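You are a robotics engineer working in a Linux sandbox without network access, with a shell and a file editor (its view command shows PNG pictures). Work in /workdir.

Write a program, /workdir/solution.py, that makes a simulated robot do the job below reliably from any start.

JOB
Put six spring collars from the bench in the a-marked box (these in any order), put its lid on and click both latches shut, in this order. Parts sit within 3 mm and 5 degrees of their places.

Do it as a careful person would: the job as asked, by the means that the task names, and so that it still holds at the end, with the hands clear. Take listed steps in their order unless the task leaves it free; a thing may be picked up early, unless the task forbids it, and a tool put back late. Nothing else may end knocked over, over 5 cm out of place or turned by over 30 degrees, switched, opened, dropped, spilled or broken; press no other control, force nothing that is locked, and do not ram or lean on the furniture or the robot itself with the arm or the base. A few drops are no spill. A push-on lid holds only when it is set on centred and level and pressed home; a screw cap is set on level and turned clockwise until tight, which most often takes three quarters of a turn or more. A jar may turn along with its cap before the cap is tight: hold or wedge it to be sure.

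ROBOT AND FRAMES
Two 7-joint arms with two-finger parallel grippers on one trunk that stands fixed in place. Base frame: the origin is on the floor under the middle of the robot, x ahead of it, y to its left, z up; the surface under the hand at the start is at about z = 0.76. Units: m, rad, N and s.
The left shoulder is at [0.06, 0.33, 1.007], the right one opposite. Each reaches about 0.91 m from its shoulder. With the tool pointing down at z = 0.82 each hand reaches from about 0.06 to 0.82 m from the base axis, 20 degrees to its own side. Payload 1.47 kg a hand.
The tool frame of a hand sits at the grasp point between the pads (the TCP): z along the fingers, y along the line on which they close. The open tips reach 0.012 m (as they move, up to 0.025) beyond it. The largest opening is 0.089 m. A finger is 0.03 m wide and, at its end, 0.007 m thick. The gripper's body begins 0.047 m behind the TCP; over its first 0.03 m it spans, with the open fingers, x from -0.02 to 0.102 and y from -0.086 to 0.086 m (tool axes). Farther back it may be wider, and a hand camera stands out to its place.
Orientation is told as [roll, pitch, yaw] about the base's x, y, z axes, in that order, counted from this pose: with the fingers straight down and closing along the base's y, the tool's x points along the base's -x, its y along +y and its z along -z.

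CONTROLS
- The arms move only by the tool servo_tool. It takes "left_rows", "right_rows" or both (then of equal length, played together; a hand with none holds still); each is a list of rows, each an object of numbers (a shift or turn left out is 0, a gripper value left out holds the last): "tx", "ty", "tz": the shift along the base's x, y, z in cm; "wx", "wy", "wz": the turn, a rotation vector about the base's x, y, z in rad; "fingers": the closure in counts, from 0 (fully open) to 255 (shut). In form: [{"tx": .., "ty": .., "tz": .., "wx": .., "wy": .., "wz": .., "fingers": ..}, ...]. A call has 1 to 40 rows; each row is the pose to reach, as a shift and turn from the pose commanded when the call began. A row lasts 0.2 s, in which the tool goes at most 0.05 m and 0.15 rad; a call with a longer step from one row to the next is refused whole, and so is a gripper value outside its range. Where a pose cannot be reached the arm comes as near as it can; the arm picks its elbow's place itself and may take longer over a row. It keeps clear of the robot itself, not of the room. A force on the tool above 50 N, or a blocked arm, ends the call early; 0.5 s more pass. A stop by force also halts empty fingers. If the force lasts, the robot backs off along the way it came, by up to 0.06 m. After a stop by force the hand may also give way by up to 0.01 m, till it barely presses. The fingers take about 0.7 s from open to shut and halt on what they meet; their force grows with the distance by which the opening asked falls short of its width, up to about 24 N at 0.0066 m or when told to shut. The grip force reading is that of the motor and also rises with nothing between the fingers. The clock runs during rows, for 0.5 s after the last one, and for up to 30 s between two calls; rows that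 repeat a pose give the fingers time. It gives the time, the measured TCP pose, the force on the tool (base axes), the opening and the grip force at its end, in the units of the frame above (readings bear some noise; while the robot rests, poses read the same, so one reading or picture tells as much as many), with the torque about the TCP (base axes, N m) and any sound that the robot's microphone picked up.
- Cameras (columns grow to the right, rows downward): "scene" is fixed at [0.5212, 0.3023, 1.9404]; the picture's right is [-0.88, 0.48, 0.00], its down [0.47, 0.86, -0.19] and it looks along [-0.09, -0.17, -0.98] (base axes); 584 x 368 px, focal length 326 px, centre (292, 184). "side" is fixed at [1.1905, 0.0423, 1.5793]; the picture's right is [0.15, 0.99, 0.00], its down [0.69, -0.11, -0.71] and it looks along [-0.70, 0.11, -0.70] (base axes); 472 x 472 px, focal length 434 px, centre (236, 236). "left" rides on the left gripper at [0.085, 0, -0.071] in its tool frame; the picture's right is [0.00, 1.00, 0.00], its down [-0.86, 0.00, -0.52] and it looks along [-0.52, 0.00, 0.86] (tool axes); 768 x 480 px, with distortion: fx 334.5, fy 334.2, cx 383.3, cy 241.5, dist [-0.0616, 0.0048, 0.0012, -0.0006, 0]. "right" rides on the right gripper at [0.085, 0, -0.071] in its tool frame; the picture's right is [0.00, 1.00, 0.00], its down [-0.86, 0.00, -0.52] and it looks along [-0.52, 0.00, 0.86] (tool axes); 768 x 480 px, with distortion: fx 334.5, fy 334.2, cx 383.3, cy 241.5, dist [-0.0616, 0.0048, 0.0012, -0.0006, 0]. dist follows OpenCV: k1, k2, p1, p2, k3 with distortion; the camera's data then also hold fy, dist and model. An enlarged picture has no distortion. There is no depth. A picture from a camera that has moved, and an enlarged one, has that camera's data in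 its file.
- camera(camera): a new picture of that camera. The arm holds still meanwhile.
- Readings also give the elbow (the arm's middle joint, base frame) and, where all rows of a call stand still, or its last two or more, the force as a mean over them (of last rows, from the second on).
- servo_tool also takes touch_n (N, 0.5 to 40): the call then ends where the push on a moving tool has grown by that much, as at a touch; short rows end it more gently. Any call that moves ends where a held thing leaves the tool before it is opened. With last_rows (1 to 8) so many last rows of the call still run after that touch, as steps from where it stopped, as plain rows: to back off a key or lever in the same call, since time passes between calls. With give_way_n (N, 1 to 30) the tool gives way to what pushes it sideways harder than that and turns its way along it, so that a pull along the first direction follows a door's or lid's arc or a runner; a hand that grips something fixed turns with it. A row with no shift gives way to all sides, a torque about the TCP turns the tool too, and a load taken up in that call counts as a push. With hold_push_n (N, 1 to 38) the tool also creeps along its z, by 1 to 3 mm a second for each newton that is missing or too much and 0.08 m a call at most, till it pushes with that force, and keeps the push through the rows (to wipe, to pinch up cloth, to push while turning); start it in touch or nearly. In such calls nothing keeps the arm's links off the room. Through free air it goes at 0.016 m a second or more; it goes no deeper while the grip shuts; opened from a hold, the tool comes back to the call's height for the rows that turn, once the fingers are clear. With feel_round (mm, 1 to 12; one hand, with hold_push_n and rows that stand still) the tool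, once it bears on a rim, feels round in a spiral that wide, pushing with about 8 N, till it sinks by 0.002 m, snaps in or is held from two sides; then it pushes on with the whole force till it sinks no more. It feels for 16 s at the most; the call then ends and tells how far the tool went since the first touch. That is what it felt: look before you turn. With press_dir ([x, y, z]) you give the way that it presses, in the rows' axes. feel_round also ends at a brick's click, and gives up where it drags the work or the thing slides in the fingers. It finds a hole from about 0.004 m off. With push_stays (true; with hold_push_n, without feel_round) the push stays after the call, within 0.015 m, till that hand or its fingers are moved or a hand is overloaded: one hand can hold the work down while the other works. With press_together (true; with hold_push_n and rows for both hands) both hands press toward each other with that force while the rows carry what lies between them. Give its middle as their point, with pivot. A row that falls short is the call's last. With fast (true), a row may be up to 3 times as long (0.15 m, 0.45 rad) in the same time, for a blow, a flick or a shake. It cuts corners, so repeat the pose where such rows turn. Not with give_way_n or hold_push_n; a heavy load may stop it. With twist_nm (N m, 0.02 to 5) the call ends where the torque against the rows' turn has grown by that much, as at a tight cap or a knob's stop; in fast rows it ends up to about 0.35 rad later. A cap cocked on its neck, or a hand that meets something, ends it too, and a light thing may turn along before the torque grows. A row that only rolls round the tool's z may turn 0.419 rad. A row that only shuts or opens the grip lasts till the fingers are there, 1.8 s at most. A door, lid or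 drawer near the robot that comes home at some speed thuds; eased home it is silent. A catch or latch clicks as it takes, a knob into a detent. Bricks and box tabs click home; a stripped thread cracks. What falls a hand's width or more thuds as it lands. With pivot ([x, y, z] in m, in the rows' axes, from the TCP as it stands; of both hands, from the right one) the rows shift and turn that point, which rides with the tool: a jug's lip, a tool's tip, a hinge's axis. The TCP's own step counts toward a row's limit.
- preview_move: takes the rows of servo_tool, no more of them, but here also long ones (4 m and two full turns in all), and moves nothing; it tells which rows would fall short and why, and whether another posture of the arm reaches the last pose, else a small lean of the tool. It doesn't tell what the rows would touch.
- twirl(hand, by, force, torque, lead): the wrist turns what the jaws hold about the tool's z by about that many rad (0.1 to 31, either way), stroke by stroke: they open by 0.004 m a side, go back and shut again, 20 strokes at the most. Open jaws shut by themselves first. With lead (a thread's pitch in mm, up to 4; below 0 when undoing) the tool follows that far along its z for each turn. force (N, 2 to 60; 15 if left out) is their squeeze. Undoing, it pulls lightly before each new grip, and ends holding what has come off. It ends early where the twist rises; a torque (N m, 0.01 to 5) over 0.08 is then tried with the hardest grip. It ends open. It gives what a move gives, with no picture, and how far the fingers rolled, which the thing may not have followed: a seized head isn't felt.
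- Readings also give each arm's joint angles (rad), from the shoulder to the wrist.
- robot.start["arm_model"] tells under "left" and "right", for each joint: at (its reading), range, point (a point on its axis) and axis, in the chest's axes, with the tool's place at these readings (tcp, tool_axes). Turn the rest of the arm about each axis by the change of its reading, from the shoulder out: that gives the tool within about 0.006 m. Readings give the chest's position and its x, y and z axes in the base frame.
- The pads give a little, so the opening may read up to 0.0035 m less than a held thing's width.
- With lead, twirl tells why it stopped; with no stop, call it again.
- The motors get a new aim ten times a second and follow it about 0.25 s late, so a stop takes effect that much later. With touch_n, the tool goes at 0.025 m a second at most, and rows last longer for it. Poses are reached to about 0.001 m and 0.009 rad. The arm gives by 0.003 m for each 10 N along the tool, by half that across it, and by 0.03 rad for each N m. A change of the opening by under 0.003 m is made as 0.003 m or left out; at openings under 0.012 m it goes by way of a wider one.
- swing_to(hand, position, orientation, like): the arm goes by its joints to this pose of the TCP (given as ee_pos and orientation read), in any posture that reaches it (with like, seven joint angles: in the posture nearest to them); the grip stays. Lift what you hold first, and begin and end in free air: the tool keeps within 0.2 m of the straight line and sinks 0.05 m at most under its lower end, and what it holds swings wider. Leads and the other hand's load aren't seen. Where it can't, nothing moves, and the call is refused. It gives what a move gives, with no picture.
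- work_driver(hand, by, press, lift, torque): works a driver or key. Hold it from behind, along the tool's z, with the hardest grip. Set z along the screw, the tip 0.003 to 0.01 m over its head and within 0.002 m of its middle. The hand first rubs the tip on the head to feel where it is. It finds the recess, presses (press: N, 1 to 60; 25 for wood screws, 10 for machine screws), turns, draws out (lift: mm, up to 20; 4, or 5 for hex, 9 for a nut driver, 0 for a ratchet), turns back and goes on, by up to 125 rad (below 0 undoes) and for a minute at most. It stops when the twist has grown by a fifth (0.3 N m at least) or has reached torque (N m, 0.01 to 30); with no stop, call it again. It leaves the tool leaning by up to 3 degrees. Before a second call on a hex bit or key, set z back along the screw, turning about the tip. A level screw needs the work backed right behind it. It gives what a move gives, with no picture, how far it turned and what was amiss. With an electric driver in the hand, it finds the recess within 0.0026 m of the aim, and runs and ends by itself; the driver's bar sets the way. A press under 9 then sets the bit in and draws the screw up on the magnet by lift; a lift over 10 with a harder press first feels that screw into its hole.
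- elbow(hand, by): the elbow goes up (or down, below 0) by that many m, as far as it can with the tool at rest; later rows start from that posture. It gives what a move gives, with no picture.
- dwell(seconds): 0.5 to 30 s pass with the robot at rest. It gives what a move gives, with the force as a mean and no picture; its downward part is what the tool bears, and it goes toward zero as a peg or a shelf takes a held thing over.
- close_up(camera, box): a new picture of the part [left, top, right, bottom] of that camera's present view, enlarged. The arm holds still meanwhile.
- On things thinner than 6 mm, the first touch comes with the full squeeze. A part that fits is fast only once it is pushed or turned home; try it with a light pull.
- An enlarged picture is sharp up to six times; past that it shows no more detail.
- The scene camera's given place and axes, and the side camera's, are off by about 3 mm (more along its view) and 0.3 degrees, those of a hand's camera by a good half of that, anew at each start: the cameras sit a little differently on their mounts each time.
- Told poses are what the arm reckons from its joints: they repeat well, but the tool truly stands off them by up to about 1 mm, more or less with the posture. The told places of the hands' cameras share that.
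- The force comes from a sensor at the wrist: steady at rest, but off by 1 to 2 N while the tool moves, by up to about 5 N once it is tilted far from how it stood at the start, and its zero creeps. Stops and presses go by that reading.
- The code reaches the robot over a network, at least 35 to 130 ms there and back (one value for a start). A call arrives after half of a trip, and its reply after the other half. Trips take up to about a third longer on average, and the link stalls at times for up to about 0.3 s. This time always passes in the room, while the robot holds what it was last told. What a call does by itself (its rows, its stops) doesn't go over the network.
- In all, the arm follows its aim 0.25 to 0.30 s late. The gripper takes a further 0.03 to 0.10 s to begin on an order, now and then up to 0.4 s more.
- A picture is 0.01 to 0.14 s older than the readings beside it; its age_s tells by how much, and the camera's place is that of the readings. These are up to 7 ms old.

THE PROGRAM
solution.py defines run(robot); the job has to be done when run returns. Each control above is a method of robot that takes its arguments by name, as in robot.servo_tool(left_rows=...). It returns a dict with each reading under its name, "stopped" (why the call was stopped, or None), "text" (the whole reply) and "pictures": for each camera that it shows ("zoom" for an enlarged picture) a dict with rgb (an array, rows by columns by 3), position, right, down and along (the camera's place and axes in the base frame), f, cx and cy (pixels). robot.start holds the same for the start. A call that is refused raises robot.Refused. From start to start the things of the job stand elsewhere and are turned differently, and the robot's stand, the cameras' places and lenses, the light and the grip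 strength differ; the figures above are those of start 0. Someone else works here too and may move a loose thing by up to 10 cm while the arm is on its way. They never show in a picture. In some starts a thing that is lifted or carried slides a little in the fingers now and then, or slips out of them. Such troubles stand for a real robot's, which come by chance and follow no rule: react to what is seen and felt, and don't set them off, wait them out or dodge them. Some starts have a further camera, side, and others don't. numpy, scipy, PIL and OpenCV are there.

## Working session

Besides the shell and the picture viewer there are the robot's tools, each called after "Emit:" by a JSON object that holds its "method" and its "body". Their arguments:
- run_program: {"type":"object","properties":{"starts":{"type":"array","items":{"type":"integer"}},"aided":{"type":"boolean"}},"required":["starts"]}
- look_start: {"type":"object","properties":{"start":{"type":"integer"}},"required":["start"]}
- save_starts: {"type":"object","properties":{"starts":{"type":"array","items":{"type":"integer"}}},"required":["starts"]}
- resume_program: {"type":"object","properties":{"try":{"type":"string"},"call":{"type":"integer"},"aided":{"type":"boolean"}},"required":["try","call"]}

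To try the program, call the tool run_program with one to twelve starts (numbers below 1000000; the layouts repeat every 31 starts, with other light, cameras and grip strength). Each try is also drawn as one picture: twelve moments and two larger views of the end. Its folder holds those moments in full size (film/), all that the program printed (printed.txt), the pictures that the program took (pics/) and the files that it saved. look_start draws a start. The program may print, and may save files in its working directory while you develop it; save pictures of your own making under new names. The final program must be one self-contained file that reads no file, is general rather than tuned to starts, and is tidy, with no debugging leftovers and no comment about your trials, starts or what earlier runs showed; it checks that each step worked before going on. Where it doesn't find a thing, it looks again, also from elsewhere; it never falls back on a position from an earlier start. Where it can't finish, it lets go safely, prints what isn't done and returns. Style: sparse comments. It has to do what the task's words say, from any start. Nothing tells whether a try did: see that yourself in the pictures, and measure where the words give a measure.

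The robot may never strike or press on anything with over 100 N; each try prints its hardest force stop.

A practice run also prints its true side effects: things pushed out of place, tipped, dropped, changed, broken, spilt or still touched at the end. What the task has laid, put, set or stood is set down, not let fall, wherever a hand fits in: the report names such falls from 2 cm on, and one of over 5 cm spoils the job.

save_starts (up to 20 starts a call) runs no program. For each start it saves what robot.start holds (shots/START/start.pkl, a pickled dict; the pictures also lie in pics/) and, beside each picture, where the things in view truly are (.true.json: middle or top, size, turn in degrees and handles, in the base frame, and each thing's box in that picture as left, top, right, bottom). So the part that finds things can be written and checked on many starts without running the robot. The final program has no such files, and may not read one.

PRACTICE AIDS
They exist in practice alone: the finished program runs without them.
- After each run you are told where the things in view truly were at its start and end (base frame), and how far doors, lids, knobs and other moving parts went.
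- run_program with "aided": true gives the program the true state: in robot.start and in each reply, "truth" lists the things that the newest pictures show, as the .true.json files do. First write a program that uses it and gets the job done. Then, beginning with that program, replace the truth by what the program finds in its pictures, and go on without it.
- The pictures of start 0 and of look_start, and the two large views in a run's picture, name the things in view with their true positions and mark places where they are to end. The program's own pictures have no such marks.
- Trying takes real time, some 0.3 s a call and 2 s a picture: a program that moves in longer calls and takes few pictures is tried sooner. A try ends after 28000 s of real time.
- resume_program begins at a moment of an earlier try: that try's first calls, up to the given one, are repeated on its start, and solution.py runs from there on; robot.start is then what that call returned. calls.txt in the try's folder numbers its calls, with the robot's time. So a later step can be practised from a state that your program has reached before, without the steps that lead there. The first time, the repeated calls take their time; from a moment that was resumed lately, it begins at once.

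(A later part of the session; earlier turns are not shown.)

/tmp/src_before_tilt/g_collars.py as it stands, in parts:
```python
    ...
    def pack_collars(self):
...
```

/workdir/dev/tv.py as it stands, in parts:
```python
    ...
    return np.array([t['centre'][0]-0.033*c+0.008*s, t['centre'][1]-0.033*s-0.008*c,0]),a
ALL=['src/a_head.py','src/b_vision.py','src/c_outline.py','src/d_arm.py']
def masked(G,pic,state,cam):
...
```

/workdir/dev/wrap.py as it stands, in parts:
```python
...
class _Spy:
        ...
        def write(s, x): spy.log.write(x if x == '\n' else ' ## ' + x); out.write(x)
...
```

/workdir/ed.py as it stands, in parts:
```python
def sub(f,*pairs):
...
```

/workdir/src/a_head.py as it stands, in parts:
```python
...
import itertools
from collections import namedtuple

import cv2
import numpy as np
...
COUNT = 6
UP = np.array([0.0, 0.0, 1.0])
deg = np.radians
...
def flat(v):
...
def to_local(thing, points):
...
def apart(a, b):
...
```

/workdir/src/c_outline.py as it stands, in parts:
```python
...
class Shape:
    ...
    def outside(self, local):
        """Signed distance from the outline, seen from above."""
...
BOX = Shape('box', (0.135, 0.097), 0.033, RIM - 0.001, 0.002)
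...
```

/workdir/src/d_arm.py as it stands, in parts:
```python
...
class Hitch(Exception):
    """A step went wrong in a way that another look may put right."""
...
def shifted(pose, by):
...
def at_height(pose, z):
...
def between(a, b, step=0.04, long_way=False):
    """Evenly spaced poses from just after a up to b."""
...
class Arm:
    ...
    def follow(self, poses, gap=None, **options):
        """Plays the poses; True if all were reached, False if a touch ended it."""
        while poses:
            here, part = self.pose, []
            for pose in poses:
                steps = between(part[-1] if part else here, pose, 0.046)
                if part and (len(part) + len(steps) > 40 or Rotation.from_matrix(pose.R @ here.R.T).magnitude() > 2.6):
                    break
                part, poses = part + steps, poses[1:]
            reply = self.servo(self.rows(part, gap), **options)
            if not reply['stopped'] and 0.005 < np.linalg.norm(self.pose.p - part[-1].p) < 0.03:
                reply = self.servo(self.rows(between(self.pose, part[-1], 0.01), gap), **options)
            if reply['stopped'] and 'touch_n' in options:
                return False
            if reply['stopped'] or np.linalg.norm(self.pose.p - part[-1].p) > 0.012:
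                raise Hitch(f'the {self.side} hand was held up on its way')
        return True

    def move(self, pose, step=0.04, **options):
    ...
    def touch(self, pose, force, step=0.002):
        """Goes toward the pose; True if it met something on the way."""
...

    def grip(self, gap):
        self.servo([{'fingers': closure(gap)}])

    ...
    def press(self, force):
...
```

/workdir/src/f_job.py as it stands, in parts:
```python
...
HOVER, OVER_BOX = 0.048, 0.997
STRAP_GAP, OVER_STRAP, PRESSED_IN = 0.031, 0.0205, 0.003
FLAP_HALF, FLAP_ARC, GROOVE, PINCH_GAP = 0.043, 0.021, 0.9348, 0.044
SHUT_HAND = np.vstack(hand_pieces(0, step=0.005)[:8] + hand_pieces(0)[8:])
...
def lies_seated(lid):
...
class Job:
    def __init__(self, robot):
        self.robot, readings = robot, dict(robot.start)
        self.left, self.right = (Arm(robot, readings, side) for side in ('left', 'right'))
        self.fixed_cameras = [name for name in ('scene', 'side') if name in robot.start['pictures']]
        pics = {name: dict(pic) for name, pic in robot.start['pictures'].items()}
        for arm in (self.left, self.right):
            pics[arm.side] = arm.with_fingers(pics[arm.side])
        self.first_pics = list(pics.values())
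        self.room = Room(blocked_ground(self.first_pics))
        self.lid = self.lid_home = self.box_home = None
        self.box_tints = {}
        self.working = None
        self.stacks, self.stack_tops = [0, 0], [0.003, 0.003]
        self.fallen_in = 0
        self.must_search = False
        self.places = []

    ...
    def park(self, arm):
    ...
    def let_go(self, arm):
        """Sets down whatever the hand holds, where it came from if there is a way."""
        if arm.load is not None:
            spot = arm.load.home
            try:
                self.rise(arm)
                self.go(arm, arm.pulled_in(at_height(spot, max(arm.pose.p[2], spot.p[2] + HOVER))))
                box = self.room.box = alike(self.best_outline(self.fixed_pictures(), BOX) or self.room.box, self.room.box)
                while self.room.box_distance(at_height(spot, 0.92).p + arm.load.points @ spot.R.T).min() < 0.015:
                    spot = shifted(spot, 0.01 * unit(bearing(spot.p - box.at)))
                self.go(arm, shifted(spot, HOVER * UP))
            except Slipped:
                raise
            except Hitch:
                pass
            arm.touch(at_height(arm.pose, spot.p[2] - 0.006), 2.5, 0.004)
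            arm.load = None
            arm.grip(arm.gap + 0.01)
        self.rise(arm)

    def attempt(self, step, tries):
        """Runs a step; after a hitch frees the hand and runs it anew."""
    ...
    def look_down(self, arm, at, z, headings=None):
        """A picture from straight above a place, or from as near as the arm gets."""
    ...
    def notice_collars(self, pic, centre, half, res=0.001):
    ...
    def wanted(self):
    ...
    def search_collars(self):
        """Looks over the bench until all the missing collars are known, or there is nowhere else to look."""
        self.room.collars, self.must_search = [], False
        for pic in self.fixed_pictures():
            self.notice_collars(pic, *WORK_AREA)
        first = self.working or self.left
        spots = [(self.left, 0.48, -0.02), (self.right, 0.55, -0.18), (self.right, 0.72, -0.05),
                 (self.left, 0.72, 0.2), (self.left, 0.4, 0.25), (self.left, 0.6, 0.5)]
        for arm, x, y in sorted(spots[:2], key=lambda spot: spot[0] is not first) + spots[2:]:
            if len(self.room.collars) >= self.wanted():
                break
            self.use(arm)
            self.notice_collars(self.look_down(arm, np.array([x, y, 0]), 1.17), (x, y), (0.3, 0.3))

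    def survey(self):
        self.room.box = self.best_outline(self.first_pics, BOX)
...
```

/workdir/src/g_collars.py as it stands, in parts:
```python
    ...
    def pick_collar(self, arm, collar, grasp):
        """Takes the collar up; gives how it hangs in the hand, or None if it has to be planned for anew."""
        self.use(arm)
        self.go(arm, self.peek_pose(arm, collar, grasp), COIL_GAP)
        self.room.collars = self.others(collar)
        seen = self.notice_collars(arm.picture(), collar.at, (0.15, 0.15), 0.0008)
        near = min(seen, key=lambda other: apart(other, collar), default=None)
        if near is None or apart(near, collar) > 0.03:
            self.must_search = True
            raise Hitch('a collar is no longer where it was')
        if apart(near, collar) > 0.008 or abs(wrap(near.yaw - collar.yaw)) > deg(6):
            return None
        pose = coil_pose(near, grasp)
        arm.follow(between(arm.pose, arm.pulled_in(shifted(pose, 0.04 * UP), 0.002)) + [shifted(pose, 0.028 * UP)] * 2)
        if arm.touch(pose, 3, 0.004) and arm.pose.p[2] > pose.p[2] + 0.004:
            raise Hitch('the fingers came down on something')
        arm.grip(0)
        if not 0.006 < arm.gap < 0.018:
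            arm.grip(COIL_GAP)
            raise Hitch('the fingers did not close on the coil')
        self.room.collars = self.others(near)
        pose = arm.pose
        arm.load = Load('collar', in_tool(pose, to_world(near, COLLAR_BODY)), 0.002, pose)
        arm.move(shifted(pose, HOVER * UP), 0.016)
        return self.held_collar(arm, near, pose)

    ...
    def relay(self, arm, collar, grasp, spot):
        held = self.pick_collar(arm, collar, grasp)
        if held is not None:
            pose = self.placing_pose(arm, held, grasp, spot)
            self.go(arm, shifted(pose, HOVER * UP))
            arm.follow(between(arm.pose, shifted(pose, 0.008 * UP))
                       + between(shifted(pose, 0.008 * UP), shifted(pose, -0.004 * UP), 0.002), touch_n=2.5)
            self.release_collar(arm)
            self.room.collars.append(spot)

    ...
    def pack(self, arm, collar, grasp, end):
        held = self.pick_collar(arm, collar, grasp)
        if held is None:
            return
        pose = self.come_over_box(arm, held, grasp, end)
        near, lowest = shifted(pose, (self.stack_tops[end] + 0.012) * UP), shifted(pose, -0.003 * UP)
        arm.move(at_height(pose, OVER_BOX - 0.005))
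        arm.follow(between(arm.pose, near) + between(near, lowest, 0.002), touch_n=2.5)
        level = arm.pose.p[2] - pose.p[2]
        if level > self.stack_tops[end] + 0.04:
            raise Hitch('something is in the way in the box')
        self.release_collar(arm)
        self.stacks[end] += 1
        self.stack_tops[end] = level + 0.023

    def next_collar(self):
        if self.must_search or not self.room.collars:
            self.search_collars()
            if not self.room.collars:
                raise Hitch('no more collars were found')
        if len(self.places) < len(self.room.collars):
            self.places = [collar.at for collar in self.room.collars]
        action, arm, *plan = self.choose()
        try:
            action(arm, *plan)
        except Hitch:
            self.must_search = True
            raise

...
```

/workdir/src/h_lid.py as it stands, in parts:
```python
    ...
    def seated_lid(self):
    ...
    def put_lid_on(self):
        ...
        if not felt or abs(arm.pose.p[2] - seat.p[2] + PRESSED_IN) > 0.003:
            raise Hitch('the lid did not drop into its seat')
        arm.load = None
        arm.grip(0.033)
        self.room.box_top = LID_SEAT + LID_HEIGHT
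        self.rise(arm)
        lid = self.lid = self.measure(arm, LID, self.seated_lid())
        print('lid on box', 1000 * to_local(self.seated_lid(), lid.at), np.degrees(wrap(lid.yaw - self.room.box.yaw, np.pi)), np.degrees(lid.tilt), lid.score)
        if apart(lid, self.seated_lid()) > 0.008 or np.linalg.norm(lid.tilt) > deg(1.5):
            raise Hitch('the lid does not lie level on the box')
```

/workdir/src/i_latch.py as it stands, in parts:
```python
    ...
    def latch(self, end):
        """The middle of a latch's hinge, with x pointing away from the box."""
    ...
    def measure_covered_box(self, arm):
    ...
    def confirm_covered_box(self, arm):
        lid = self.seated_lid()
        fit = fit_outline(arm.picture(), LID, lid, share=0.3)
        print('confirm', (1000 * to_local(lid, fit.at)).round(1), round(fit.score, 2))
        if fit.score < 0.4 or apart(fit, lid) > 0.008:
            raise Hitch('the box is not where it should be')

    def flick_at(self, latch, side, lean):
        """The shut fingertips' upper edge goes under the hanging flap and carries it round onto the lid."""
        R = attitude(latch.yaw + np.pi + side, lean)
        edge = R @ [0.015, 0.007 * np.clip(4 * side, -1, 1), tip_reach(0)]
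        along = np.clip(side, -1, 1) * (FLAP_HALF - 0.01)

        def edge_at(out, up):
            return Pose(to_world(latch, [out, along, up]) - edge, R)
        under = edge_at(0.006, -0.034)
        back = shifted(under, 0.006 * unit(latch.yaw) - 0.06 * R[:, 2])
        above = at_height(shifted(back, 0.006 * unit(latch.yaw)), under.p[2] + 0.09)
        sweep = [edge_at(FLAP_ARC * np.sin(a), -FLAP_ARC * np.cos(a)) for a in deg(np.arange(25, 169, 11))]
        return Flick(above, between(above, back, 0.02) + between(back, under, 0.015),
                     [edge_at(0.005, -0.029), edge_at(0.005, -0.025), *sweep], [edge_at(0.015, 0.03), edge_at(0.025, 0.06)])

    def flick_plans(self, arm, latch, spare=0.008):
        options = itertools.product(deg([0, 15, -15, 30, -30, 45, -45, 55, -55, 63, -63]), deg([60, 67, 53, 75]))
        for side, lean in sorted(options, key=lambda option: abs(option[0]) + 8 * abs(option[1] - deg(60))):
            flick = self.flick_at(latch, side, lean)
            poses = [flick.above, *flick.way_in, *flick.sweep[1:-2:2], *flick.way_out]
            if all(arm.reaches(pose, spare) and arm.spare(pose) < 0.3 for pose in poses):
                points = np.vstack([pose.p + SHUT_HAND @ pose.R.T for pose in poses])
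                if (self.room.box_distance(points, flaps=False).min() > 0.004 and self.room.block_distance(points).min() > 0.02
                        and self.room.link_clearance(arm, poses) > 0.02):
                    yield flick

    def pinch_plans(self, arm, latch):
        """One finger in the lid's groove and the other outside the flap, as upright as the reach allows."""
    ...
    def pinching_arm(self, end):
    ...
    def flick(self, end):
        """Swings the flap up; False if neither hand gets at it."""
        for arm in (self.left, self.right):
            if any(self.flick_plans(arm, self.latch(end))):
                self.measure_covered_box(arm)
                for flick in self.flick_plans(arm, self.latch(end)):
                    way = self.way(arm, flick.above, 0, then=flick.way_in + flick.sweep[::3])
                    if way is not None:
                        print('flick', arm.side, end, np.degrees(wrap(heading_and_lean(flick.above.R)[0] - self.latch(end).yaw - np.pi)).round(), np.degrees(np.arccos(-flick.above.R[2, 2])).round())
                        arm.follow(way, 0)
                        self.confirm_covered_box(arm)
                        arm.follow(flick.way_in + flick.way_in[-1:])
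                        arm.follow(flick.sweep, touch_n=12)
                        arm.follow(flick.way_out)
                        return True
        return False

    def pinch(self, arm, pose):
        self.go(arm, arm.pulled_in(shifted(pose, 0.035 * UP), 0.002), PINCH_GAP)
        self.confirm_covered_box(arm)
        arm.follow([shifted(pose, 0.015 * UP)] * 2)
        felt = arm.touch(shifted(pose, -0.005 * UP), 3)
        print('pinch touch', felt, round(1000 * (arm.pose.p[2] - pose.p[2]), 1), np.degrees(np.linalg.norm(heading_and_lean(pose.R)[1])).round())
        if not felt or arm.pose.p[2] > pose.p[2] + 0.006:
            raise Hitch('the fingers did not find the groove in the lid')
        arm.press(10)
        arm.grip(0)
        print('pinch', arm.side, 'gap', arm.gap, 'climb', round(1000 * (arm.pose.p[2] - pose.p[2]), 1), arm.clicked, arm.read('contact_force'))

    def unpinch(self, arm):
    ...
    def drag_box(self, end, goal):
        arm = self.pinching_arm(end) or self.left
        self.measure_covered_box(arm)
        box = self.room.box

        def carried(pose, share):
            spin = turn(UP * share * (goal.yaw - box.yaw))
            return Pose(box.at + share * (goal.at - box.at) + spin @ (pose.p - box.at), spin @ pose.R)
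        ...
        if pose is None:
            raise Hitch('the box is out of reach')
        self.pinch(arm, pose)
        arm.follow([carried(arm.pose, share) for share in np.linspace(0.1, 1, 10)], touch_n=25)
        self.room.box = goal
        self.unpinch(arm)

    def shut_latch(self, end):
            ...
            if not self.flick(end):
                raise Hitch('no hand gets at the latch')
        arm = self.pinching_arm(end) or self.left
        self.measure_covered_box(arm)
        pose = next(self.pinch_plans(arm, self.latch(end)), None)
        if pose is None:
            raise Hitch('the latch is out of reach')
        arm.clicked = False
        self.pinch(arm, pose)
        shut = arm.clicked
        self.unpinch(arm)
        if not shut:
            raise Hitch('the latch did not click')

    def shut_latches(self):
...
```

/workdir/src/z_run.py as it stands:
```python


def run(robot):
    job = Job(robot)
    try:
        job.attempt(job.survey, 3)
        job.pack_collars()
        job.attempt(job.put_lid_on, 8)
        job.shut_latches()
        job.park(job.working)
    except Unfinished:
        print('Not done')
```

```bash
cd /workdir; cut -c1-230 runs/031_start13/log.txt | sed -n '91,140p' | sed 's/<shut_latch<<lambda><shut_latches//' | grep -v 'look_down'; echo; cut -c1-230 runs/032_start1/log.txt | sed 's/<shut_latch<<lambda><shut_latches//' | grep -v 'look_down'
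```

```text
77 457.7 flick l 22 [0.5219, -0.1432, 1.0045] F [-2.5, 0.4, -3.0] gap 0.0 q 1.3 0.8 -0.3 1.1 -0.7 1.4 1.6 ez 1.18   
78 459.4 flick l 5 [0.5123, -0.166, 0.9755] F [-2.8, 0.5, -3.8] gap 0.0 q 1.3 1.0 -0.4 0.9 -0.7 1.5 1.8 ez 1.14   
79 459.4 picture<confirm_covered_box<flick left
 ## confirm ##   ## [-2.6  0.3  0. ] ##   ## 0.87
80 462.4 flick l 10 [0.5538, -0.1208, 0.8875] F [-2.9, 0.4, -3.8] gap 0.0 q 1.3 0.9 -0.4 1.2 -0.8 1.3 2.0 ez 1.14   
81 466.3 flick l 16 [0.5518, -0.1215, 0.9417] F [-3.7, -3.9, -4.0] gap 0.0 q 1.3 0.9 -0.4 1.2 -0.8 1.3 1.9 ez 1.16   
      truth ('rear', 12.1)
82 467.5 flick l 2 [0.5561, -0.1371, 0.9803] F [-3.2, 0.5, -3.5] gap 0.0 q 1.3 0.9 -0.4 1.0 -0.7 1.4 1.8 ez 1.15   
      truth ('rear', 13.2)
 ## covered ##   ## [ 0.4  0.5 -3. ] ##   ## [0.2 0.1]
91 481.0 go<pinch l 18 [0.5993, -0.082, 0.9922] F [-0.3, 0.0, 0.7] gap 0.0439 q 0.7 0.9 -0.1 0.6 0.1 1.6 0.7 ez 1.14   
92 481.0 picture<confirm_covered_box<pinch left
 ## confirm ##   ## [-0.9 -0.9  0. ] ##   ## 0.97
93 482.3 pinch l 2 [0.6018, -0.0819, 0.9734] F [-0.1, 0.1, 0.8] gap 0.0439 q 0.7 0.9 -0.1 0.7 0.1 1.6 0.7 ez 1.15   
94 485.3 touch<pinch l 11 [0.6022, -0.0824, 0.9582] F [-0.1, 0.1, 1.1] gap 0.0439 q 0.7 0.9 -0.1 0.8 0.1 1.5 0.7 ez 1.16 TOUCH  
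      truth ('rear', 13.3)
 ## pinch touch ##   ## True ##   ## 0.0 ##   ## 0.0
95 486.9 press<pinch l 5 [0.6027, -0.0822, 0.9576] F [-0.6, 1.6, 9.1] gap 0.0449 q 0.7 0.9 -0.1 0.8 0.1 1.5 0.7 ez 1.16   
      truth ('rear', 13.7)
96 492.5 grip<pinch l 1 [0.6024, -0.0846, 0.9614] F [1.4, -1.8, 12.8] gap 0.0259 q 0.7 0.9 -0.1 0.8 0.1 1.5 0.7 ez 1.16  ['heard: click'] 
      truth ('LID', 0.596, 0.045, 0.933, -87.0, 0) ('rear', -0.0)
 ## pinch ##   ## left ##   ## gap ##   ## 0.0259 ##   ## climb ##   ## 3.2 ##   ## True ##   ## [ 1.4 -1.8 12.8]
97 494.4 grip<unpinch l 1 [0.6019, -0.0849, 0.9614] F [-0.2, 0.1, 0.6] gap 0.0348 q 0.7 0.9 -0.2 0.8 0.1 1.5 0.7 ez 1.16   
98 495.6 rise<unpinch l 3 [0.6003, -0.0818, 0.9853] F [-0.3, 0.2, 0.5] gap 0.0348 q 0.7 0.9 -0.1 0.7 0.1 1.6 0.7 ez 1.15   
99 496.7 rise<unpinch l 2 [0.6008, -0.0831, 0.998] F [-0.3, 0.3, 1.0] gap 0.0348 q 0.7 1.0 -0.1 0.5 0.1 1.7 0.7 ez 1.12   
101 501.6 go<park l 20 [0.2999, 0.5595, 1.1494] F [0.0, 0.0, 0.7] gap 0.0348 q 0.3 -0.6 -0.6 1.9 -0.4 1.7 1.1 ez 1.27   

start [('C', 0.561, 0.097, 0.774, -30.0, 0), ('C', 0.638, 0.075, 0.774, 150.0, 0), ('C', 0.553, 0.099, 0.795, -29.0, 0), ('C', 0.556, 0.1, 0.815, -29.0, 1), ('C', 0.637, 0.074, 0.795, 151.0, 1), ('C', 0.636, 0.076, 0.816, 149.0, 1
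1 284.1 resumed_job scene
2 284.1 resumed_job side
3 284.1 resumed_job left
4 284.1 resumed_job right
 ## covered ##   ## [-0.9  0.4  0.6] ##   ## [0. 0.]
 ## flick ##   ## left ##   ## 0 ##   ## -55.0 ##   ## 60.0
13 300.9 flick l 22 [0.4649, 0.2637, 1.0021] F [0.8, -0.1, 0.1] gap 0.0 q 1.1 -0.6 -1.3 2.3 0.5 1.1 -1.8 ez 1.26   
14 302.5 flick l 5 [0.4595, 0.2721, 0.9767] F [1.1, 0.0, 0.1] gap 0.0 q 1.2 -0.6 -1.4 2.4 0.5 1.0 -1.9 ez 1.25   
15 302.5 picture<confirm_covered_box<flick left
 ## confirm ##   ## [-1.8 -1.2  0. ] ##   ## 0.59
16 305.3 flick l 10 [0.4752, 0.2147, 0.8871] F [1.1, -0.1, 0.2] gap 0.0 q 1.6 -0.7 -1.7 2.4 0.6 0.7 -2.1 ez 1.23   
17 309.2 flick l 16 [0.4744, 0.2164, 0.9433] F [-7.1, 5.3, 4.1] gap 0.0 q 1.4 -0.6 -1.5 2.4 0.6 0.8 -2.0 ez 1.25   
      truth ('BOX', 0.598, 0.083, 0.848, -31.0, 0) ('LID', 0.596, 0.084, 0.933, -31.0, 0) ('front', 57.4)
18 310.2 flick l 2 [0.4599, 0.2224, 0.9794] F [0.8, -0.3, 0.2] gap 0.0 q 1.2 -0.6 -1.3 2.4 0.6 0.9 -1.9 ez 1.25   
      truth ('front', 52.9)
 ## covered ##   ## [-4.2  0.6  0.9] ##   ## [0. 0.]
27 322.7 raise_elbow<way<go<pinch l 0 [0.5778, 0.0537, 1.0456] F [0.2, 0.6, -0.8] gap 0.0 q 1.1 0.6 -0.6 1.3 -0.2 1.5 1.7 ez 1.23   
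29 324.6 go<pinch l 6 [0.4825, 0.1513, 0.9929] F [0.3, 0.4, -0.7] gap 0.0446 q 1.1 -0.1 -0.6 2.0 -0.0 1.2 1.5 ez 1.30   
30 324.6 picture<confirm_covered_box<pinch left
 ## confirm ##   ## [-0.8  1.   0. ] ##   ## 1.0
31 325.8 pinch l 2 [0.4831, 0.1518, 0.9733] F [0.1, 0.5, -0.3] gap 0.0446 q 1.0 -0.0 -0.6 2.1 -0.0 1.1 1.5 ez 1.30   
32 328.4 touch<pinch l 11 [0.4834, 0.1513, 0.959] F [-0.5, 0.5, 0.5] gap 0.0446 q 1.0 -0.0 -0.6 2.1 -0.0 1.1 1.4 ez 1.30 TOUCH  
      truth ('front', 53.8)
 ## pinch touch ##   ## True ##   ## 0.8 ##   ## 0.0
33 330.0 press<pinch l 5 [0.4836, 0.1512, 0.9581] F [-4.4, 2.4, 10.1] gap 0.0464 q 1.0 -0.0 -0.6 2.1 -0.0 1.1 1.4 ez 1.30   
      truth ('front', 55.8)
34 331.2 grip<pinch l 1 [0.484, 0.151, 0.9695] F [-12.1, 6.7, 30.9] gap 0.0072 q 1.0 -0.0 -0.6 2.1 -0.0 1.1 1.4 ez 1.30   
      truth ('LID', 0.599, 0.082, 0.933, -31.0, 0) ('front', 9.8)
 ## pinch ##   ## left ##   ## gap ##   ## 0.0072 ##   ## climb ##   ## 11.3 ##   ## False ##   ## [-12.1   6.7  30.9]
35 333.4 grip<unpinch l 1 [0.4858, 0.1509, 0.9709] F [-0.1, 0.5, -0.7] gap 0.0338 q 1.0 -0.0 -0.6 2.1 -0.0 1.1 1.4 ez 1.30   
      truth ('front', 50.4)
36 334.4 rise<unpinch l 2 [0.4831, 0.1508, 0.9786] F [0.0, 0.5, -0.7] gap 0.0338 q 1.0 -0.0 -0.6 2.1 -0.0 1.1 1.5 ez 1.30   
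37 335.4 rise<unpinch l 2 [0.486, 0.1512, 0.9969] F [0.1, 0.5, -0.7] gap 0.0338 q 1.0 -0.1 -0.6 2.0 -0.0 1.2 1.5 ez 1.30   
 ## the latch did not click; trying again
 ## covered ##   ## [-3.8 -0.3  0.7] ##   ## [ 0. -0.]
 ## flick ##   ## left ##   ## 0 ##   ## -55.0 ##   ## 60.0
46 347.0 flick l 9 [0.4675, 0.2691, 0.9771] F [0.8, 0.0, -0.1] gap 0.0 q -0.2 -0.0 -0.2 2.3 1.0 1.4 -2.3 ez 1.30   
47 347.0 picture<confirm_covered_box<flick left
 ## confirm ##   ## [-0.3 -1.3  0. ] ##   ## 0.81
48 349.8 flick l 10 [0.4828, 0.2119, 0.8868] F [0.5, 0.2, -0.3] gap 0.0 q -0.1 0.2 -0.1 2.3 1.2 1.2 -2.4 ez 1.29   
49 353.7 flick l 16 [0.4826, 0.2121, 0.9418] F [-2.8, 4.7, 1.9] gap 0.0 q -0.1 0.0 -0.1 2.3 1.1 1.3 -2.3 ez 1.30   
      truth ('front', 12.2)
50 354.8 flick l 2 [0.4666, 0.2183, 0.981] F [0.7, 0.0, -0.2] gap 0.0 q -0.1 -0.1 -0.1 2.3 1.1 1.3 -2.2 ez 1.30   
      truth ('front', 13.2)
 ## covered ##   ## [-0.2  0.3  0.9] ##   ## [ 0. -0.]
59 365.9 go<pinch l 6 [0.4861, 0.1493, 0.9925] F [0.2, 0.2, -0.8] gap 0.0443 q 1.0 -0.0 -0.6 2.0 -0.0 1.2 1.5 ez 1.30   
60 365.9 picture<confirm_covered_box<pinch left
 ## confirm ##   ## [-0.8  1.3  0. ] ##   ## 0.97
61 367.1 pinch l 2 [0.4868, 0.1487, 0.9741] F [0.1, 0.3, -0.9] gap 0.0443 q 1.0 -0.0 -0.6 2.0 -0.0 1.1 1.4 ez 1.30   
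62 369.8 touch<pinch l 11 [0.4869, 0.1484, 0.9588] F [0.7, 0.3, 0.0] gap 0.0443 q 1.0 -0.0 -0.6 2.1 -0.0 1.1 1.4 ez 1.30 TOUCH  
 ## pinch touch ##   ## True ##   ## 0.6 ##   ## 0.0
63 371.4 press<pinch l 5 [0.4889, 0.1474, 0.9572] F [0.8, -0.3, 8.9] gap 0.0461 q 1.0 -0.0 -0.6 2.1 -0.0 1.0 1.4 ez 1.30   
      truth ('front', 13.1)
64 377.0 grip<pinch l 1 [0.4871, 0.1486, 0.9599] F [-7.2, 5.2, 18.1] gap 0.0274 q 1.0 -0.0 -0.6 2.1 -0.0 1.1 1.5 ez 1.30  ['heard: click'] 
      truth ('BOX', 0.6, 0.082, 0.848, -30.0, 0) ('front', -0.0)
 ## pinch ##   ## left ##   ## gap ##   ## 0.0274 ##   ## climb ##   ## 1.7 ##   ## True ##   ## [-7.2  5.2 18.1]
65 378.9 grip<unpinch l 1 [0.4869, 0.1487, 0.9601] F [0.5, 0.2, -0.3] gap 0.0356 q 1.0 -0.0 -0.5 2.1 -0.0 1.0 1.5 ez 1.30   
66 380.1 rise<unpinch l 3 [0.4862, 0.1488, 0.9865] F [0.1, 0.5, -0.9] gap 0.036 q 0.9 -0.0 -0.5 2.0 -0.0 1.1 1.5 ez 1.30   
67 381.1 rise<unpinch l 2 [0.4877, 0.1489, 0.9978] F [0.4, 0.4, -0.9] gap 0.036 q 0.9 -0.1 -0.5 2.0 -0.0 1.2 1.5 ez 1.30   
69 384.7 go<park<use<measure_covered_box<flick l 13 [0.2994, 0.5601, 1.1496] F [0.4, 0.4, -0.9] gap 0.036 q 0.4 -0.7 -0.7 1.9 -0.4 1.8 1.9 ez 1.26   
 ## covered ##   ## [ 1.  -0.5 -1.4] ##   ## [ 0.1 -0. ]
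 ## flick ##   ## right ##   ## 1 ##   ## -55.0 ##   ## 60.0
78 401.9 flick r 26 [0.7299, -0.1024, 0.9766] F [-0.3, -0.6, -0.2] gap 0.0 q -0.1 0.9 0.4 1.0 0.8 1.4 -1.8 ez 1.14   
79 401.9 picture<confirm_covered_box<flick right
 ## confirm ##   ## [ 8.4 -1.9  0. ] ##   ## 0.71
 ## the box is not where it should be; trying again
 ## covered ##   ## [ 0.1  0.1 -1.6] ##   ## [ 0.1 -0.1]
 ## flick ##   ## right ##   ## 1 ##   ## -55.0 ##   ## 60.0
88 417.6 flick r 26 [0.7302, -0.1038, 0.9765] F [-0.5, -0.9, -0.3] gap 0.0 q -0.1 0.9 0.3 1.0 0.8 1.4 -1.8 ez 1.14   
89 417.6 picture<confirm_covered_box<flick right
 ## confirm ##   ## [ 7.7 -1.5  0. ] ##   ## 0.73
90 420.4 flick r 10 [0.7164, -0.0435, 0.8872] F [-0.6, -0.8, -0.1] gap 0.0 q -0.0 1.0 0.3 1.1 0.9 1.2 -1.9 ez 1.13   
91 424.3 flick r 16 [0.717, -0.0466, 0.9431] F [3.8, -3.7, 0.9] gap 0.0 q -0.0 0.9 0.3 1.1 0.9 1.2 -1.8 ez 1.15   
      truth ('rear', 12.4)
92 425.4 flick r 2 [0.7301, -0.0515, 0.9798] F [-0.4, -0.8, 0.3] gap 0.0 q -0.0 1.0 0.3 0.9 0.8 1.3 -1.7 ez 1.14   
      truth ('rear', 13.2)
 ## covered ##   ## [ 0.  -0.4 -1.6] ##   ## [ 0.1 -0. ]
101 439.0 go<pinch r 17 [0.709, 0.0117, 0.9965] F [-0.5, -0.7, 0.1] gap 0.0436 q 0.4 0.9 0.1 0.8 0.1 1.3 -0.6 ez 1.16   
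102 439.0 picture<confirm_covered_box<pinch right
 ## confirm ##   ## [-1.4 -0.8  0. ] ##   ## 1.0
103 440.2 pinch r 2 [0.7079, 0.0124, 0.9769] F [-0.5, -0.6, 0.1] gap 0.0436 q 0.4 0.8 0.1 0.9 0.1 1.2 -0.6 ez 1.16   
104 443.0 touch<pinch r 11 [0.7087, 0.0123, 0.9622] F [-0.5, -0.9, 1.2] gap 0.0439 q 0.4 0.8 -0.0 0.9 0.2 1.2 -0.7 ez 1.16 TOUCH  
      truth ('rear', 13.5)
 ## pinch touch ##   ## True ##   ## 0.8 ##   ## 16.0
105 444.6 press<pinch r 5 [0.7099, 0.0137, 0.9616] F [-3.1, -2.1, 8.7] gap 0.0443 q 0.4 0.9 -0.0 0.9 0.2 1.2 -0.7 ez 1.16   
      truth ('rear', 14.0)
106 450.2 grip<pinch r 1 [0.7119, 0.0126, 0.9651] F [-0.5, -3.7, 11.3] gap 0.0259 q 0.4 0.8 -0.0 0.9 0.2 1.2 -0.7 ez 1.16  ['heard: click'] 
      truth ('LID', 0.602, 0.082, 0.933, -30.0, 0) ('rear', -0.0)
 ## pinch ##   ## right ##   ## gap ##   ## 0.0259 ##   ## climb ##   ## 3.7 ##   ## True ##   ## [-0.5 -3.7 11.3]
107 452.1 grip<unpinch r 1 [0.7124, 0.0115, 0.9652] F [-0.5, -0.8, 0.2] gap 0.0338 q 0.4 0.8 -0.0 0.9 0.2 1.2 -0.6 ez 1.16   
      truth ('LID', 0.6, 0.082, 0.933, -30.0, 0)
108 453.3 rise<unpinch r 3 [0.7101, 0.014, 0.9851] F [-0.1, -0.7, -0.1] gap 0.0338 q 0.4 0.9 -0.0 0.8 0.2 1.3 -0.6 ez 1.16   
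109 454.3 rise<unpinch r 2 [0.7125, 0.0112, 0.9972] F [-0.3, -0.7, 0.1] gap 0.0338 q 0.4 0.9 0.0 0.7 0.2 1.3 -0.6 ez 1.15   
111 459.0 go<park r 20 [0.2998, -0.5599, 1.1507] F [-0.3, -0.6, 0.4] gap 0.0338 q -0.1 -0.5 -0.5 1.9 -0.2 1.7 -0.4 ez 1.28   
```

```bash
cd /workdir; cat > /tmp/e1.py <<'EOF'
from ed import sub
sub('src/i_latch.py',
"""        sweep = [edge_at(FLAP_ARC * np.sin(a), -FLAP_ARC * np.cos(a)) for a in deg(np.arange(25, 169, 11))]
""",
"""        angles = deg(np.arange(25, 169, 11))
        sweep = [edge_at(r * np.sin(a), -r * np.cos(a)) for a, r in zip(angles, np.interp(angles, deg([25, 80]), FLAP_ARC))]
""",
"*flick.sweep[1:-2:2]", "*flick.sweep[1:-4:2]",
"apart(fit, lid) > 0.008:", "apart(fit, lid) > 0.013:",
"""                raise Hitch('no hand gets at the latch')
        arm = self.pinching_arm(end) or self.left
""",
"""                raise Hitch('no hand gets at the latch')
        arm = self.pinching_arm(end) or self.left
""")
sub('src/f_job.py', "0.043, 0.021, 0.9348", "0.043, (0.021, 0.0145), 0.9348")
sub('src/d_arm.py', "if not reply['stopped'] and 0.005 <", "if not reply['stopped'] and not options and 0.005 <")
EOF
python /tmp/e1.py; cat dev/t_latch.py; cat dev/resume.py dev/r_latch.py; cat build.sh
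```

```text
from tv import *
G=src(); globals().update(G)
class Fake: pass
def nm(j,f,L): return '-' if f is None else '(%.0f,%.0f)'%(np.degrees(wrap(heading_and_lean(f.above.R)[0]-L.yaw-np.pi)),np.degrees(np.arccos(-f.above.R[2,2])))
for i in map(int,sys.argv[1:]) if sys.argv[1:] else range(31):
    r=Fake(); r.start=pickle.load(open(f'shots/{i}/start.pkl','rb')); j=Job(r); T=truth(i)
    b=[t for t in T if t['name']=='A-marked box'][0]
    j.box_home=j.room.box=Thing(flat(b['centre']),np.radians(b['yaw']),1); j.room.box_top=0.941; j.working=j.left
    t0=time.time(); out=''
    j.drag_box=lambda e,g: None
    for end in (0,1):
        L=j.latch(end); out+=' | (%.2f,%.2f) %4.0f'%(*L.at[:2],np.degrees(wrap(L.yaw))); ok=False
        for arm in (j.left,j.right):
            f=next(j.flick_plans(arm,L),None); ok|=f is not None
            out+=' %s:%s'%(arm.side[0].upper(),nm(j,f,L))
        a=j.pinching_arm(end); out+=' pinch '+('-' if a is None else a.side[0]+'%.0f'%np.degrees(np.arccos(min(1,-next(j.pinch_plans(a,L)).R[2,2]))))
        if not ok or a is None:
            try: j.turn_box(end)
            except Hitch: print('NO TURN')
    print(i,out,'t %.1f'%(time.time()-t0),flush=True)


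def resumed_job(robot):
    st = robot.start
    st['arm_model'] = {'left': {'point': [[0.06, 0.33, 0]]}, 'right': {'point': [[0.06, -0.33, 0]]}}
    pics = {}
    for cam in ('scene', 'side', 'left', 'right'):
        try: pics[cam] = robot.camera(camera=cam)['pictures'][cam]
        except robot.Refused: pass
    st['pictures'] = pics
    job = Job(robot)
    job.stacks = [3, 3]
    return job
def run(robot):
    job = resumed_job(robot); job.working = job.left
    pic = job.first_pics[-2]
    lid = find_outline(pic, LID, Thing(flat(job.left.pose.p) + (LID_SEAT - BENCH) * UP, 0, 0), (0.15, 0.15), True)
    job.room.box = Thing(flat(lid.at), lid.yaw, 1); job.room.box_top = 0.941
    try:
        job.shut_latches(); job.park(job.working)
    except Unfinished: print('Not done')
#!/bin/sh
# build.sh [dev] [extra files]: joins the parts into solution.py
cd /workdir
cat src/[a-z]_*.py > solution.py
if [ "$1" = dev ]; then shift; cat "$@" dev/wrap.py >> solution.py; fi
python3 -c "import ast;ast.parse(open('solution.py').read())" && wc -l solution.py
```

```bash
cd /workdir/dev; python t_latch.py 2>&1 | cut -c1-200
```

```text
Traceback (most recent call last):
  File "/workdir/dev/t_latch.py", line 6, in <module>
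    r=Fake(); r.start=pickle.load(open(f'shots/{i}/start.pkl','rb')); j=Job(r); T=truth(i)
                                  ~~~~^^^^^^^^^^^^^^^^^^^^^^^^^^^^^
FileNotFoundError: [Errno 2] No such file or directory: 'shots/0/start.pkl'
```

```bash
cd /workdir; python dev/t_latch.py 2>&1 | cut -c1-200
```

```text
0  | (0.39,0.20) -149 L:(30,60) R:(0,60) pinch l0 | (0.62,0.34)   31 L:(55,60) R:- pinch l0 t 0.1
1  | (0.71,0.02)  -30 L:- R:(-55,60) pinch r16 | (0.47,0.15)  150 L:(-55,60) R:(0,60) pinch l0 t 0.2
2  | (0.74,0.17)  -74 L:(-45,60) R:(-30,60) pinch l8 | (0.66,0.43)  106 L:(0,60) R:- pinch l0 t 0.1
3  | (0.55,0.29)   73 L:(0,60) R:- pinch l0 | (0.47,0.03) -107 L:(0,60) R:(15,60) pinch l0 t 0.1
4  | (0.67,0.04)  -26 L:- R:(-55,60) pinch l0 | (0.42,0.17)  154 L:- R:(0,60) pinch l0 t 0.2
5  | (0.66,0.37)  109 L:(0,60) R:- pinch l0 | (0.74,0.11)  -71 L:(-55,60) R:(-30,60) pinch l8 t 0.1
6  | (0.64,0.34)   77 L:(15,60) R:- pinch l0 | (0.58,0.07) -103 L:(-15,60) R:(0,60) pinch l0 t 0.1
7  | (0.57,0.34)   55 L:(30,60) R:- pinch l0 | (0.41,0.11) -125 L:(0,60) R:(45,60) pinch l0 t 0.1
8  | (0.52,0.42)   89 L:(0,60) R:- pinch l0 | (0.52,0.14)  -91 L:(0,60) R:(0,60) pinch l0 t 0.1
9  | (0.54,0.26)   67 L:(0,60) R:- pinch l0 | (0.43,0.01) -113 L:(0,60) R:(30,60) pinch l0 t 0.1
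10  | (0.47,-0.01)  -97 L:(-30,60) R:(0,60) pinch l0 | (0.51,0.26)   83 L:(0,60) R:- pinch l0 t 0.1
11  | (0.48,0.36)  107 L:(0,60) R:- pinch l0 | (0.57,0.10)  -73 L:(-45,60) R:(0,60) pinch l0 t 0.1
12  | (0.64,0.01)  -50 L:- R:(-30,60) pinch l0 | (0.47,0.22)  130 L:(-30,60) R:(30,60) pinch l0 t 0.2
13  | (0.60,-0.09)  -87 L:(-55,60) R:(0,60) pinch l0 | (0.59,0.19)   93 L:(0,60) R:(63,60) pinch l0 t 0.1
14  | (0.55,0.09)  -99 L:(-15,60) R:(0,60) pinch l0 | (0.60,0.37)   81 L:(0,60) R:- pinch l0 t 0.1
15  | (0.40,0.25)  163 L:- R:(0,60) pinch l0 | (0.66,0.17)  -17 L:- R:(-63,60) pinch l0 t 0.2
turn box 35.0 0
16  | (0.46,0.24) -174 L:(45,60) R:(0,60) pinch l0 | (0.74,0.27)    6 L:- R:- pinch l0 t 1.9
17  | (0.69,0.20)   32 L:(55,60) R:- pinch l0 | (0.46,0.06) -148 L:(0,60) R:(-30,60) pinch l0 t 0.1
18  | (0.73,0.14)  -58 L:(-63,60) R:(-45,60) pinch l8 | (0.58,0.38)  122 L:(0,60) R:- pinch l0 t 0.2
19  | (0.42,0.37)  145 L:(-45,60) R:(45,60) pinch l0 | (0.65,0.21)  -35 L:- R:(-45,60) pinch l0 t 0.2
20  | (0.47,0.05) -122 L:(0,60) R:(30,60) pinch l0 | (0.62,0.29)   58 L:(30,60) R:- pinch l0 t 0.1
21  | (0.37,0.05) -153 L:(0,60) R:(-30,60) pinch l0 | (0.62,0.17)   27 L:(45,60) R:- pinch l0 t 0.1
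22  | (0.50,0.04)  -65 L:(-45,60) R:(0,60) pinch l0 | (0.38,0.29)  115 L:(-30,60) R:(55,60) pinch l0 t 0.1
23  | (0.51,-0.00) -114 L:(-15,60) R:(15,60) pinch l0 | (0.62,0.25)   66 L:(15,60) R:- pinch l0 t 0.1
24  | (0.58,0.36)   75 L:(15,60) R:- pinch l0 | (0.51,0.09) -105 L:(0,60) R:(0,60) pinch l0 t 0.1
turn box 26.0 0
25  | (0.41,0.26) -174 L:(63,60) R:(0,60) pinch l0 | (0.69,0.28)    6 L:- R:- pinch l0 t 1.2
26  | (0.45,0.32)  102 L:(0,60) R:- pinch l0 | (0.50,0.06)  -78 L:(-30,60) R:(-0,60) pinch l0 t 0.1
27  | (0.49,0.00)  -77 L:(-45,60) R:(0,60) pinch l0 | (0.43,0.27)  103 L:(-15,60) R:(63,60) pinch l0 t 0.1
28  | (0.50,0.21)  133 L:(-30,60) R:(30,60) pinch l0 | (0.69,0.01)  -47 L:- R:(-45,60) pinch r8 t 0.1
29  | (0.36,0.21)  137 L:(-63,60) R:(15,60) pinch l0 | (0.56,0.02)  -43 L:- R:(-15,60) pinch l0 t 0.1
turn box 18.0 0
30  | (0.41,0.06)  179 L:(30,60) R:(0,60) pinch l0 | (0.68,0.06)   -1 L:- R:- pinch l0 t 0.6
```

```bash
cd /workdir; cat > /tmp/e2.py <<'EOF'
from ed import sub
sub('src/d_arm.py',
"""    def grip(self, gap):
""",
"""    def set_down(self, poses, expected):
        \"\"\"Lowers the load till it bears; a touch well above the expected height is tried again.\"\"\"
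        self.follow(poses, touch_n=2.5)
        for _ in range(4):
            z = self.pose.p[2]
            if z < expected + 0.008 or not self.touch(poses[-1], 3, 0.004) or z - self.pose.p[2] < 0.005:
                break

    def grip(self, gap):
""")
sub('src/f_job.py',
"""            arm.touch(at_height(arm.pose, spot.p[2] - 0.006), 2.5, 0.004)
""",
"""            arm.set_down(between(arm.pose, at_height(arm.pose, spot.p[2] - 0.006), 0.004), spot.p[2])
""",
"""        self.fallen_in = 0
""",
"""        self.lost_over_box = self.fallen_in = 0
        self.lid_on, self.latched = False, [False, False]
""",
"""            self.notice_collars(self.look_down(arm, np.array([x, y, 0]), 1.17), (x, y), (0.3, 0.3))
""",
"""            self.notice_collars(self.look_down(arm, np.array([x, y, 0]), 1.17), (x, y), (0.3, 0.3))
        self.fallen_in = int(np.clip(COUNT - sum(self.stacks) - len(self.room.collars), 0, self.lost_over_box))
""")
sub('src/g_collars.py',
"if arm.touch(pose, 3, 0.004) and", "if arm.touch(pose, 4, 0.004) and",
"""            arm.follow(between(arm.pose, shifted(pose, 0.008 * UP))
                       + between(shifted(pose, 0.008 * UP), shifted(pose, -0.004 * UP), 0.002), touch_n=2.5)
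""",
"""            near = shifted(pose, 0.008 * UP)
            arm.set_down(between(arm.pose, near) + between(near, shifted(pose, -0.004 * UP), 0.002), pose.p[2])
""",
"""        near, lowest = shifted(pose, (self.stack_tops[end] + 0.012) * UP), shifted(pose, -0.003 * UP)
        arm.move(at_height(pose, OVER_BOX - 0.005))
        arm.follow(between(arm.pose, near) + between(near, lowest, 0.002), touch_n=2.5)
        level = arm.pose.p[2] - pose.p[2]
        if level > self.stack_tops[end] + 0.04:
            raise Hitch('something is in the way in the box')
""",
"""        top = self.stack_tops[end]
        near, lowest = shifted(pose, (top + 0.012) * UP), shifted(pose, -0.003 * UP)
        arm.move(at_height(pose, OVER_BOX - 0.005))
        arm.set_down(between(arm.pose, near) + between(near, lowest, 0.002), pose.p[2] + top)
        level = arm.pose.p[2] - pose.p[2]
        if level > top + 0.03:
            self.stack_tops[end] = min(level, 0.08)
            raise Hitch('something is in the way in the box')
""",
"""            self.search_collars()
            if not self.room.collars:
""",
"""            self.search_collars()
            if not self.wanted():
                return
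            if not self.room.collars:
""",
"""        except Hitch:
            self.must_search = True
""",
"""        except Hitch as hitch:
            self.lost_over_box += isinstance(hitch, Slipped) and BOX.outside(to_local(self.room.box, arm.pose.p)) < 0.05
            self.must_search = True
""")
sub('src/h_lid.py',
"""        if apart(lid, self.seated_lid()) > 0.008 or np.linalg.norm(lid.tilt) > deg(1.5):
            raise Hitch('the lid does not lie level on the box')
""",
"""        if np.linalg.norm(flat(lid.at - self.room.box.at)) > 0.008 or not lies_seated(lid):
            raise Hitch('the lid does not lie level on the box')
        self.lid_on = True
""")
sub('src/i_latch.py',
"""                        arm.follow(flick.sweep, touch_n=12)
""",
"""                        arm.clicked = False
                        arm.follow(flick.sweep, touch_n=12)
                        self.latched[end] |= arm.clicked
""",
"""    def pinch(self, arm, pose):
""",
"""    def pinch(self, arm, end, pose):
""",
"""        arm.press(10)
        arm.grip(0)
""",
"""        arm.clicked = False
        arm.press(10)
        arm.grip(0)
        self.latched[end] |= arm.clicked
""",
"""        self.pinch(arm, pose)
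        arm.follow([carried""",
"""        self.pinch(arm, end, pose)
        arm.follow([carried""",
"""        arm = self.pinching_arm(end) or self.left
        self.measure_covered_box(arm)
        pose = next(self.pinch_plans(arm, self.latch(end)), None)
""",
"""        if self.latched[end]:
            return
        arm = self.pinching_arm(end) or self.left
        self.measure_covered_box(arm)
        pose = next(self.pinch_plans(arm, self.latch(end)), None)
""",
"""        arm.clicked = False
        self.pinch(arm, pose)
        shut = arm.clicked
        self.unpinch(arm)
        if not shut:
""",
"""        self.pinch(arm, end, pose)
        self.unpinch(arm)
        if not self.latched[end]:
""")
open('src/z_run.py','w').write('''
    # -------- the end

    def clear_hands(self):
        try:
            self.attempt(lambda: self.park(self.working or self.left), 3)
        except Unfinished:
            print('A hand could not be parked.')

    def report(self):
        missing = [f'{self.wanted()} of the collars are not in the box'] * (self.wanted() > 0)
        missing += ['the lid is not on'] * (not self.lid_on)
        missing += [f'{self.latched.count(False)} of the latches did not click shut'] * (not all(self.latched))
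        print('Not done: ' + '; '.join(missing) + '.' if missing else 'Done.')


def run(robot):
    job = Job(robot)
    with suppress(Unfinished):
        job.attempt(job.survey, 3)
        job.pack_collars()
        job.attempt(job.put_lid_on, 10)
        job.shut_latches()
    job.clear_hands()
    job.report()
''')
sub('src/a_head.py', "from collections import namedtuple\n", "from collections import namedtuple\nfrom contextlib import suppress\n")
EOF
python /tmp/e2.py; ./build.sh dev dev/resume.py dev/r_latch.py
```

```text
1447 solution.py
```

Emit:
{"method": "resume_program", "body": {"try": "023_start1", "call": 152, "aided": true}}

```text
start 1: the program ran to its end; ended at 445 s after 102 calls; force stops 0; side effects: none; picture: runs/033_start1/film.png
truly, at the start (base frame, m): spring collar middle [0.671, -0.371, 0.771], turned -9.0 degrees; A-marked box top [0.594, 0.086, 0.763], turned -30.0 degrees; spring collar middle [0.469, -0.267, 0.771], turned -8.0 degrees; spring collar middle [0.618, -0.26, 0.771], turned -1.0 degrees; spring collar middle [0.753, -0.169, 0.771], turned -87.0 degrees; spring collar middle [0.451, -0.158, 0.771], turned 6.0 degrees; spring collar middle [0.489, -0.397, 0.771], turned -24.0 degrees; A-marked box middle [0.594, 0.086, 0.848], turned -30.0 degrees; A-marked box lid middle [0.573, 0.411, 0.768], turned 4.0 degrees; A-marked box front latch middle [0.473, 0.156, 0.911], turned to 165.0 degrees (shut 0.0, open 165.0); grey latch tongue middle [0.464, 0.161, 0.904], turned to 0.0 degrees (shut 0.0, open 20.0); collar grip middle [0.433, -0.173, 0.775], turned to -0.0 degrees (shut 0.0, open 40.0); collar grip middle [0.448, -0.278, 0.775], turned to -0.0 degrees (shut 0.0, open 40.0); collar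 grip middle [0.466, -0.402, 0.775], turned to -0.0 degrees (shut 0.0, open 40.0); collar grip middle [0.598, -0.273, 0.775], turned to -0.0 degrees (shut 0.0, open 40.0); collar grip middle [0.65, -0.382, 0.775], turned to -0.0 degrees (shut 0.0, open 40.0)
truly, at the end (base frame, m): A-marked box middle [0.595, 0.085, 0.848], turned -30.0 degrees; A-marked box lid middle [0.595, 0.086, 0.933], turned -30.0 degrees; red gym shorts middle [0.502, 0.666, 0.79], its own corners (two of the hem, then the upper outer ends) [[0.458, 0.553, 0.785], [0.431, 0.668, 0.761], [0.578, 0.702, 0.762], [0.478, 0.532, 0.767]], the middle of its top edge [0.625, 0.631, 0.776], 19% lying open
truly, parts that move: A-marked box front latch turns from 0 (shut) to 165 (open) degrees: 165 at the start, -0 to 165 on the way, -0 at the end; grey latch tongue turns from 0 (shut) to 20 (open) degrees: 0 at the start, 0 to 0 on the way, 0 at the end; collar grip turns from 0 (shut) to 40 (open) degrees: -0 at the start, -0 to -0 on the way, -0 at the end; collar grip turns from 0 (shut) to 40 (open) degrees: -0 at the start, -0 to -0 on the way, -0 at the end; collar grip turns from 0 (shut) to 40 (open) degrees: -0 at the start, -0 to -0 on the way, -0 at the end; collar grip turns from 0 (shut) to 40 (open) degrees: -0 at the start, -0 to -0 on the way, -0 at the end; collar grip turns from 0 (shut) to 40 (open) degrees: -0 at the start, -0 to -0 on the way, -0 at the end; grey strap end turns from 0 (shut) to 33 (open) degrees: 0 at the start, 0 to 0 on the way, 0 at the end
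covered [-0.9  0.4  1. ] [ 0. -0.]
flick left 0 -55.0 60.0
confirm [-1.5 -1.3  0. ] 0.43
covered [-4.   0.3  0.7] [ 0. -0.]
confirm [-0.7  1.1  0. ] 1.0
pinch touch True 0.9 0.0
pinch left gap 0.0065 climb 11.5 False [-12.3   6.1  31. ]
the latch did not click; trying again
covered [-3.2  0.   0.9] [ 0. -0.]
flick left 0 -55.0 60.0
confirm [-1.4 -1.2  0. ] 0.7
covered [0.1 0.6 1.1] [ 0. -0.]
confirm [-1.   1.1  0. ] 0.97
pinch touch True 0.6 0.0
pinch left gap 0.0274 climb 2.1 True [-7.1  4.6 16.6]
covered [ 1.9 -0.5 -1.5] [ 0.1 -0. ]
flick right 1 -55.0 60.0
confirm [ 8.  -1.6  0. ] 0.59
covered [ 3.  -1.1 -1.9] [ 0.1 -0.1]
confirm [-1.2 -0.9  0. ] 1.0
pinch touch True 0.9 16.0
pinch right gap 0.0259 climb 3.7 True [ 0.4 -1.8 11.7]
```

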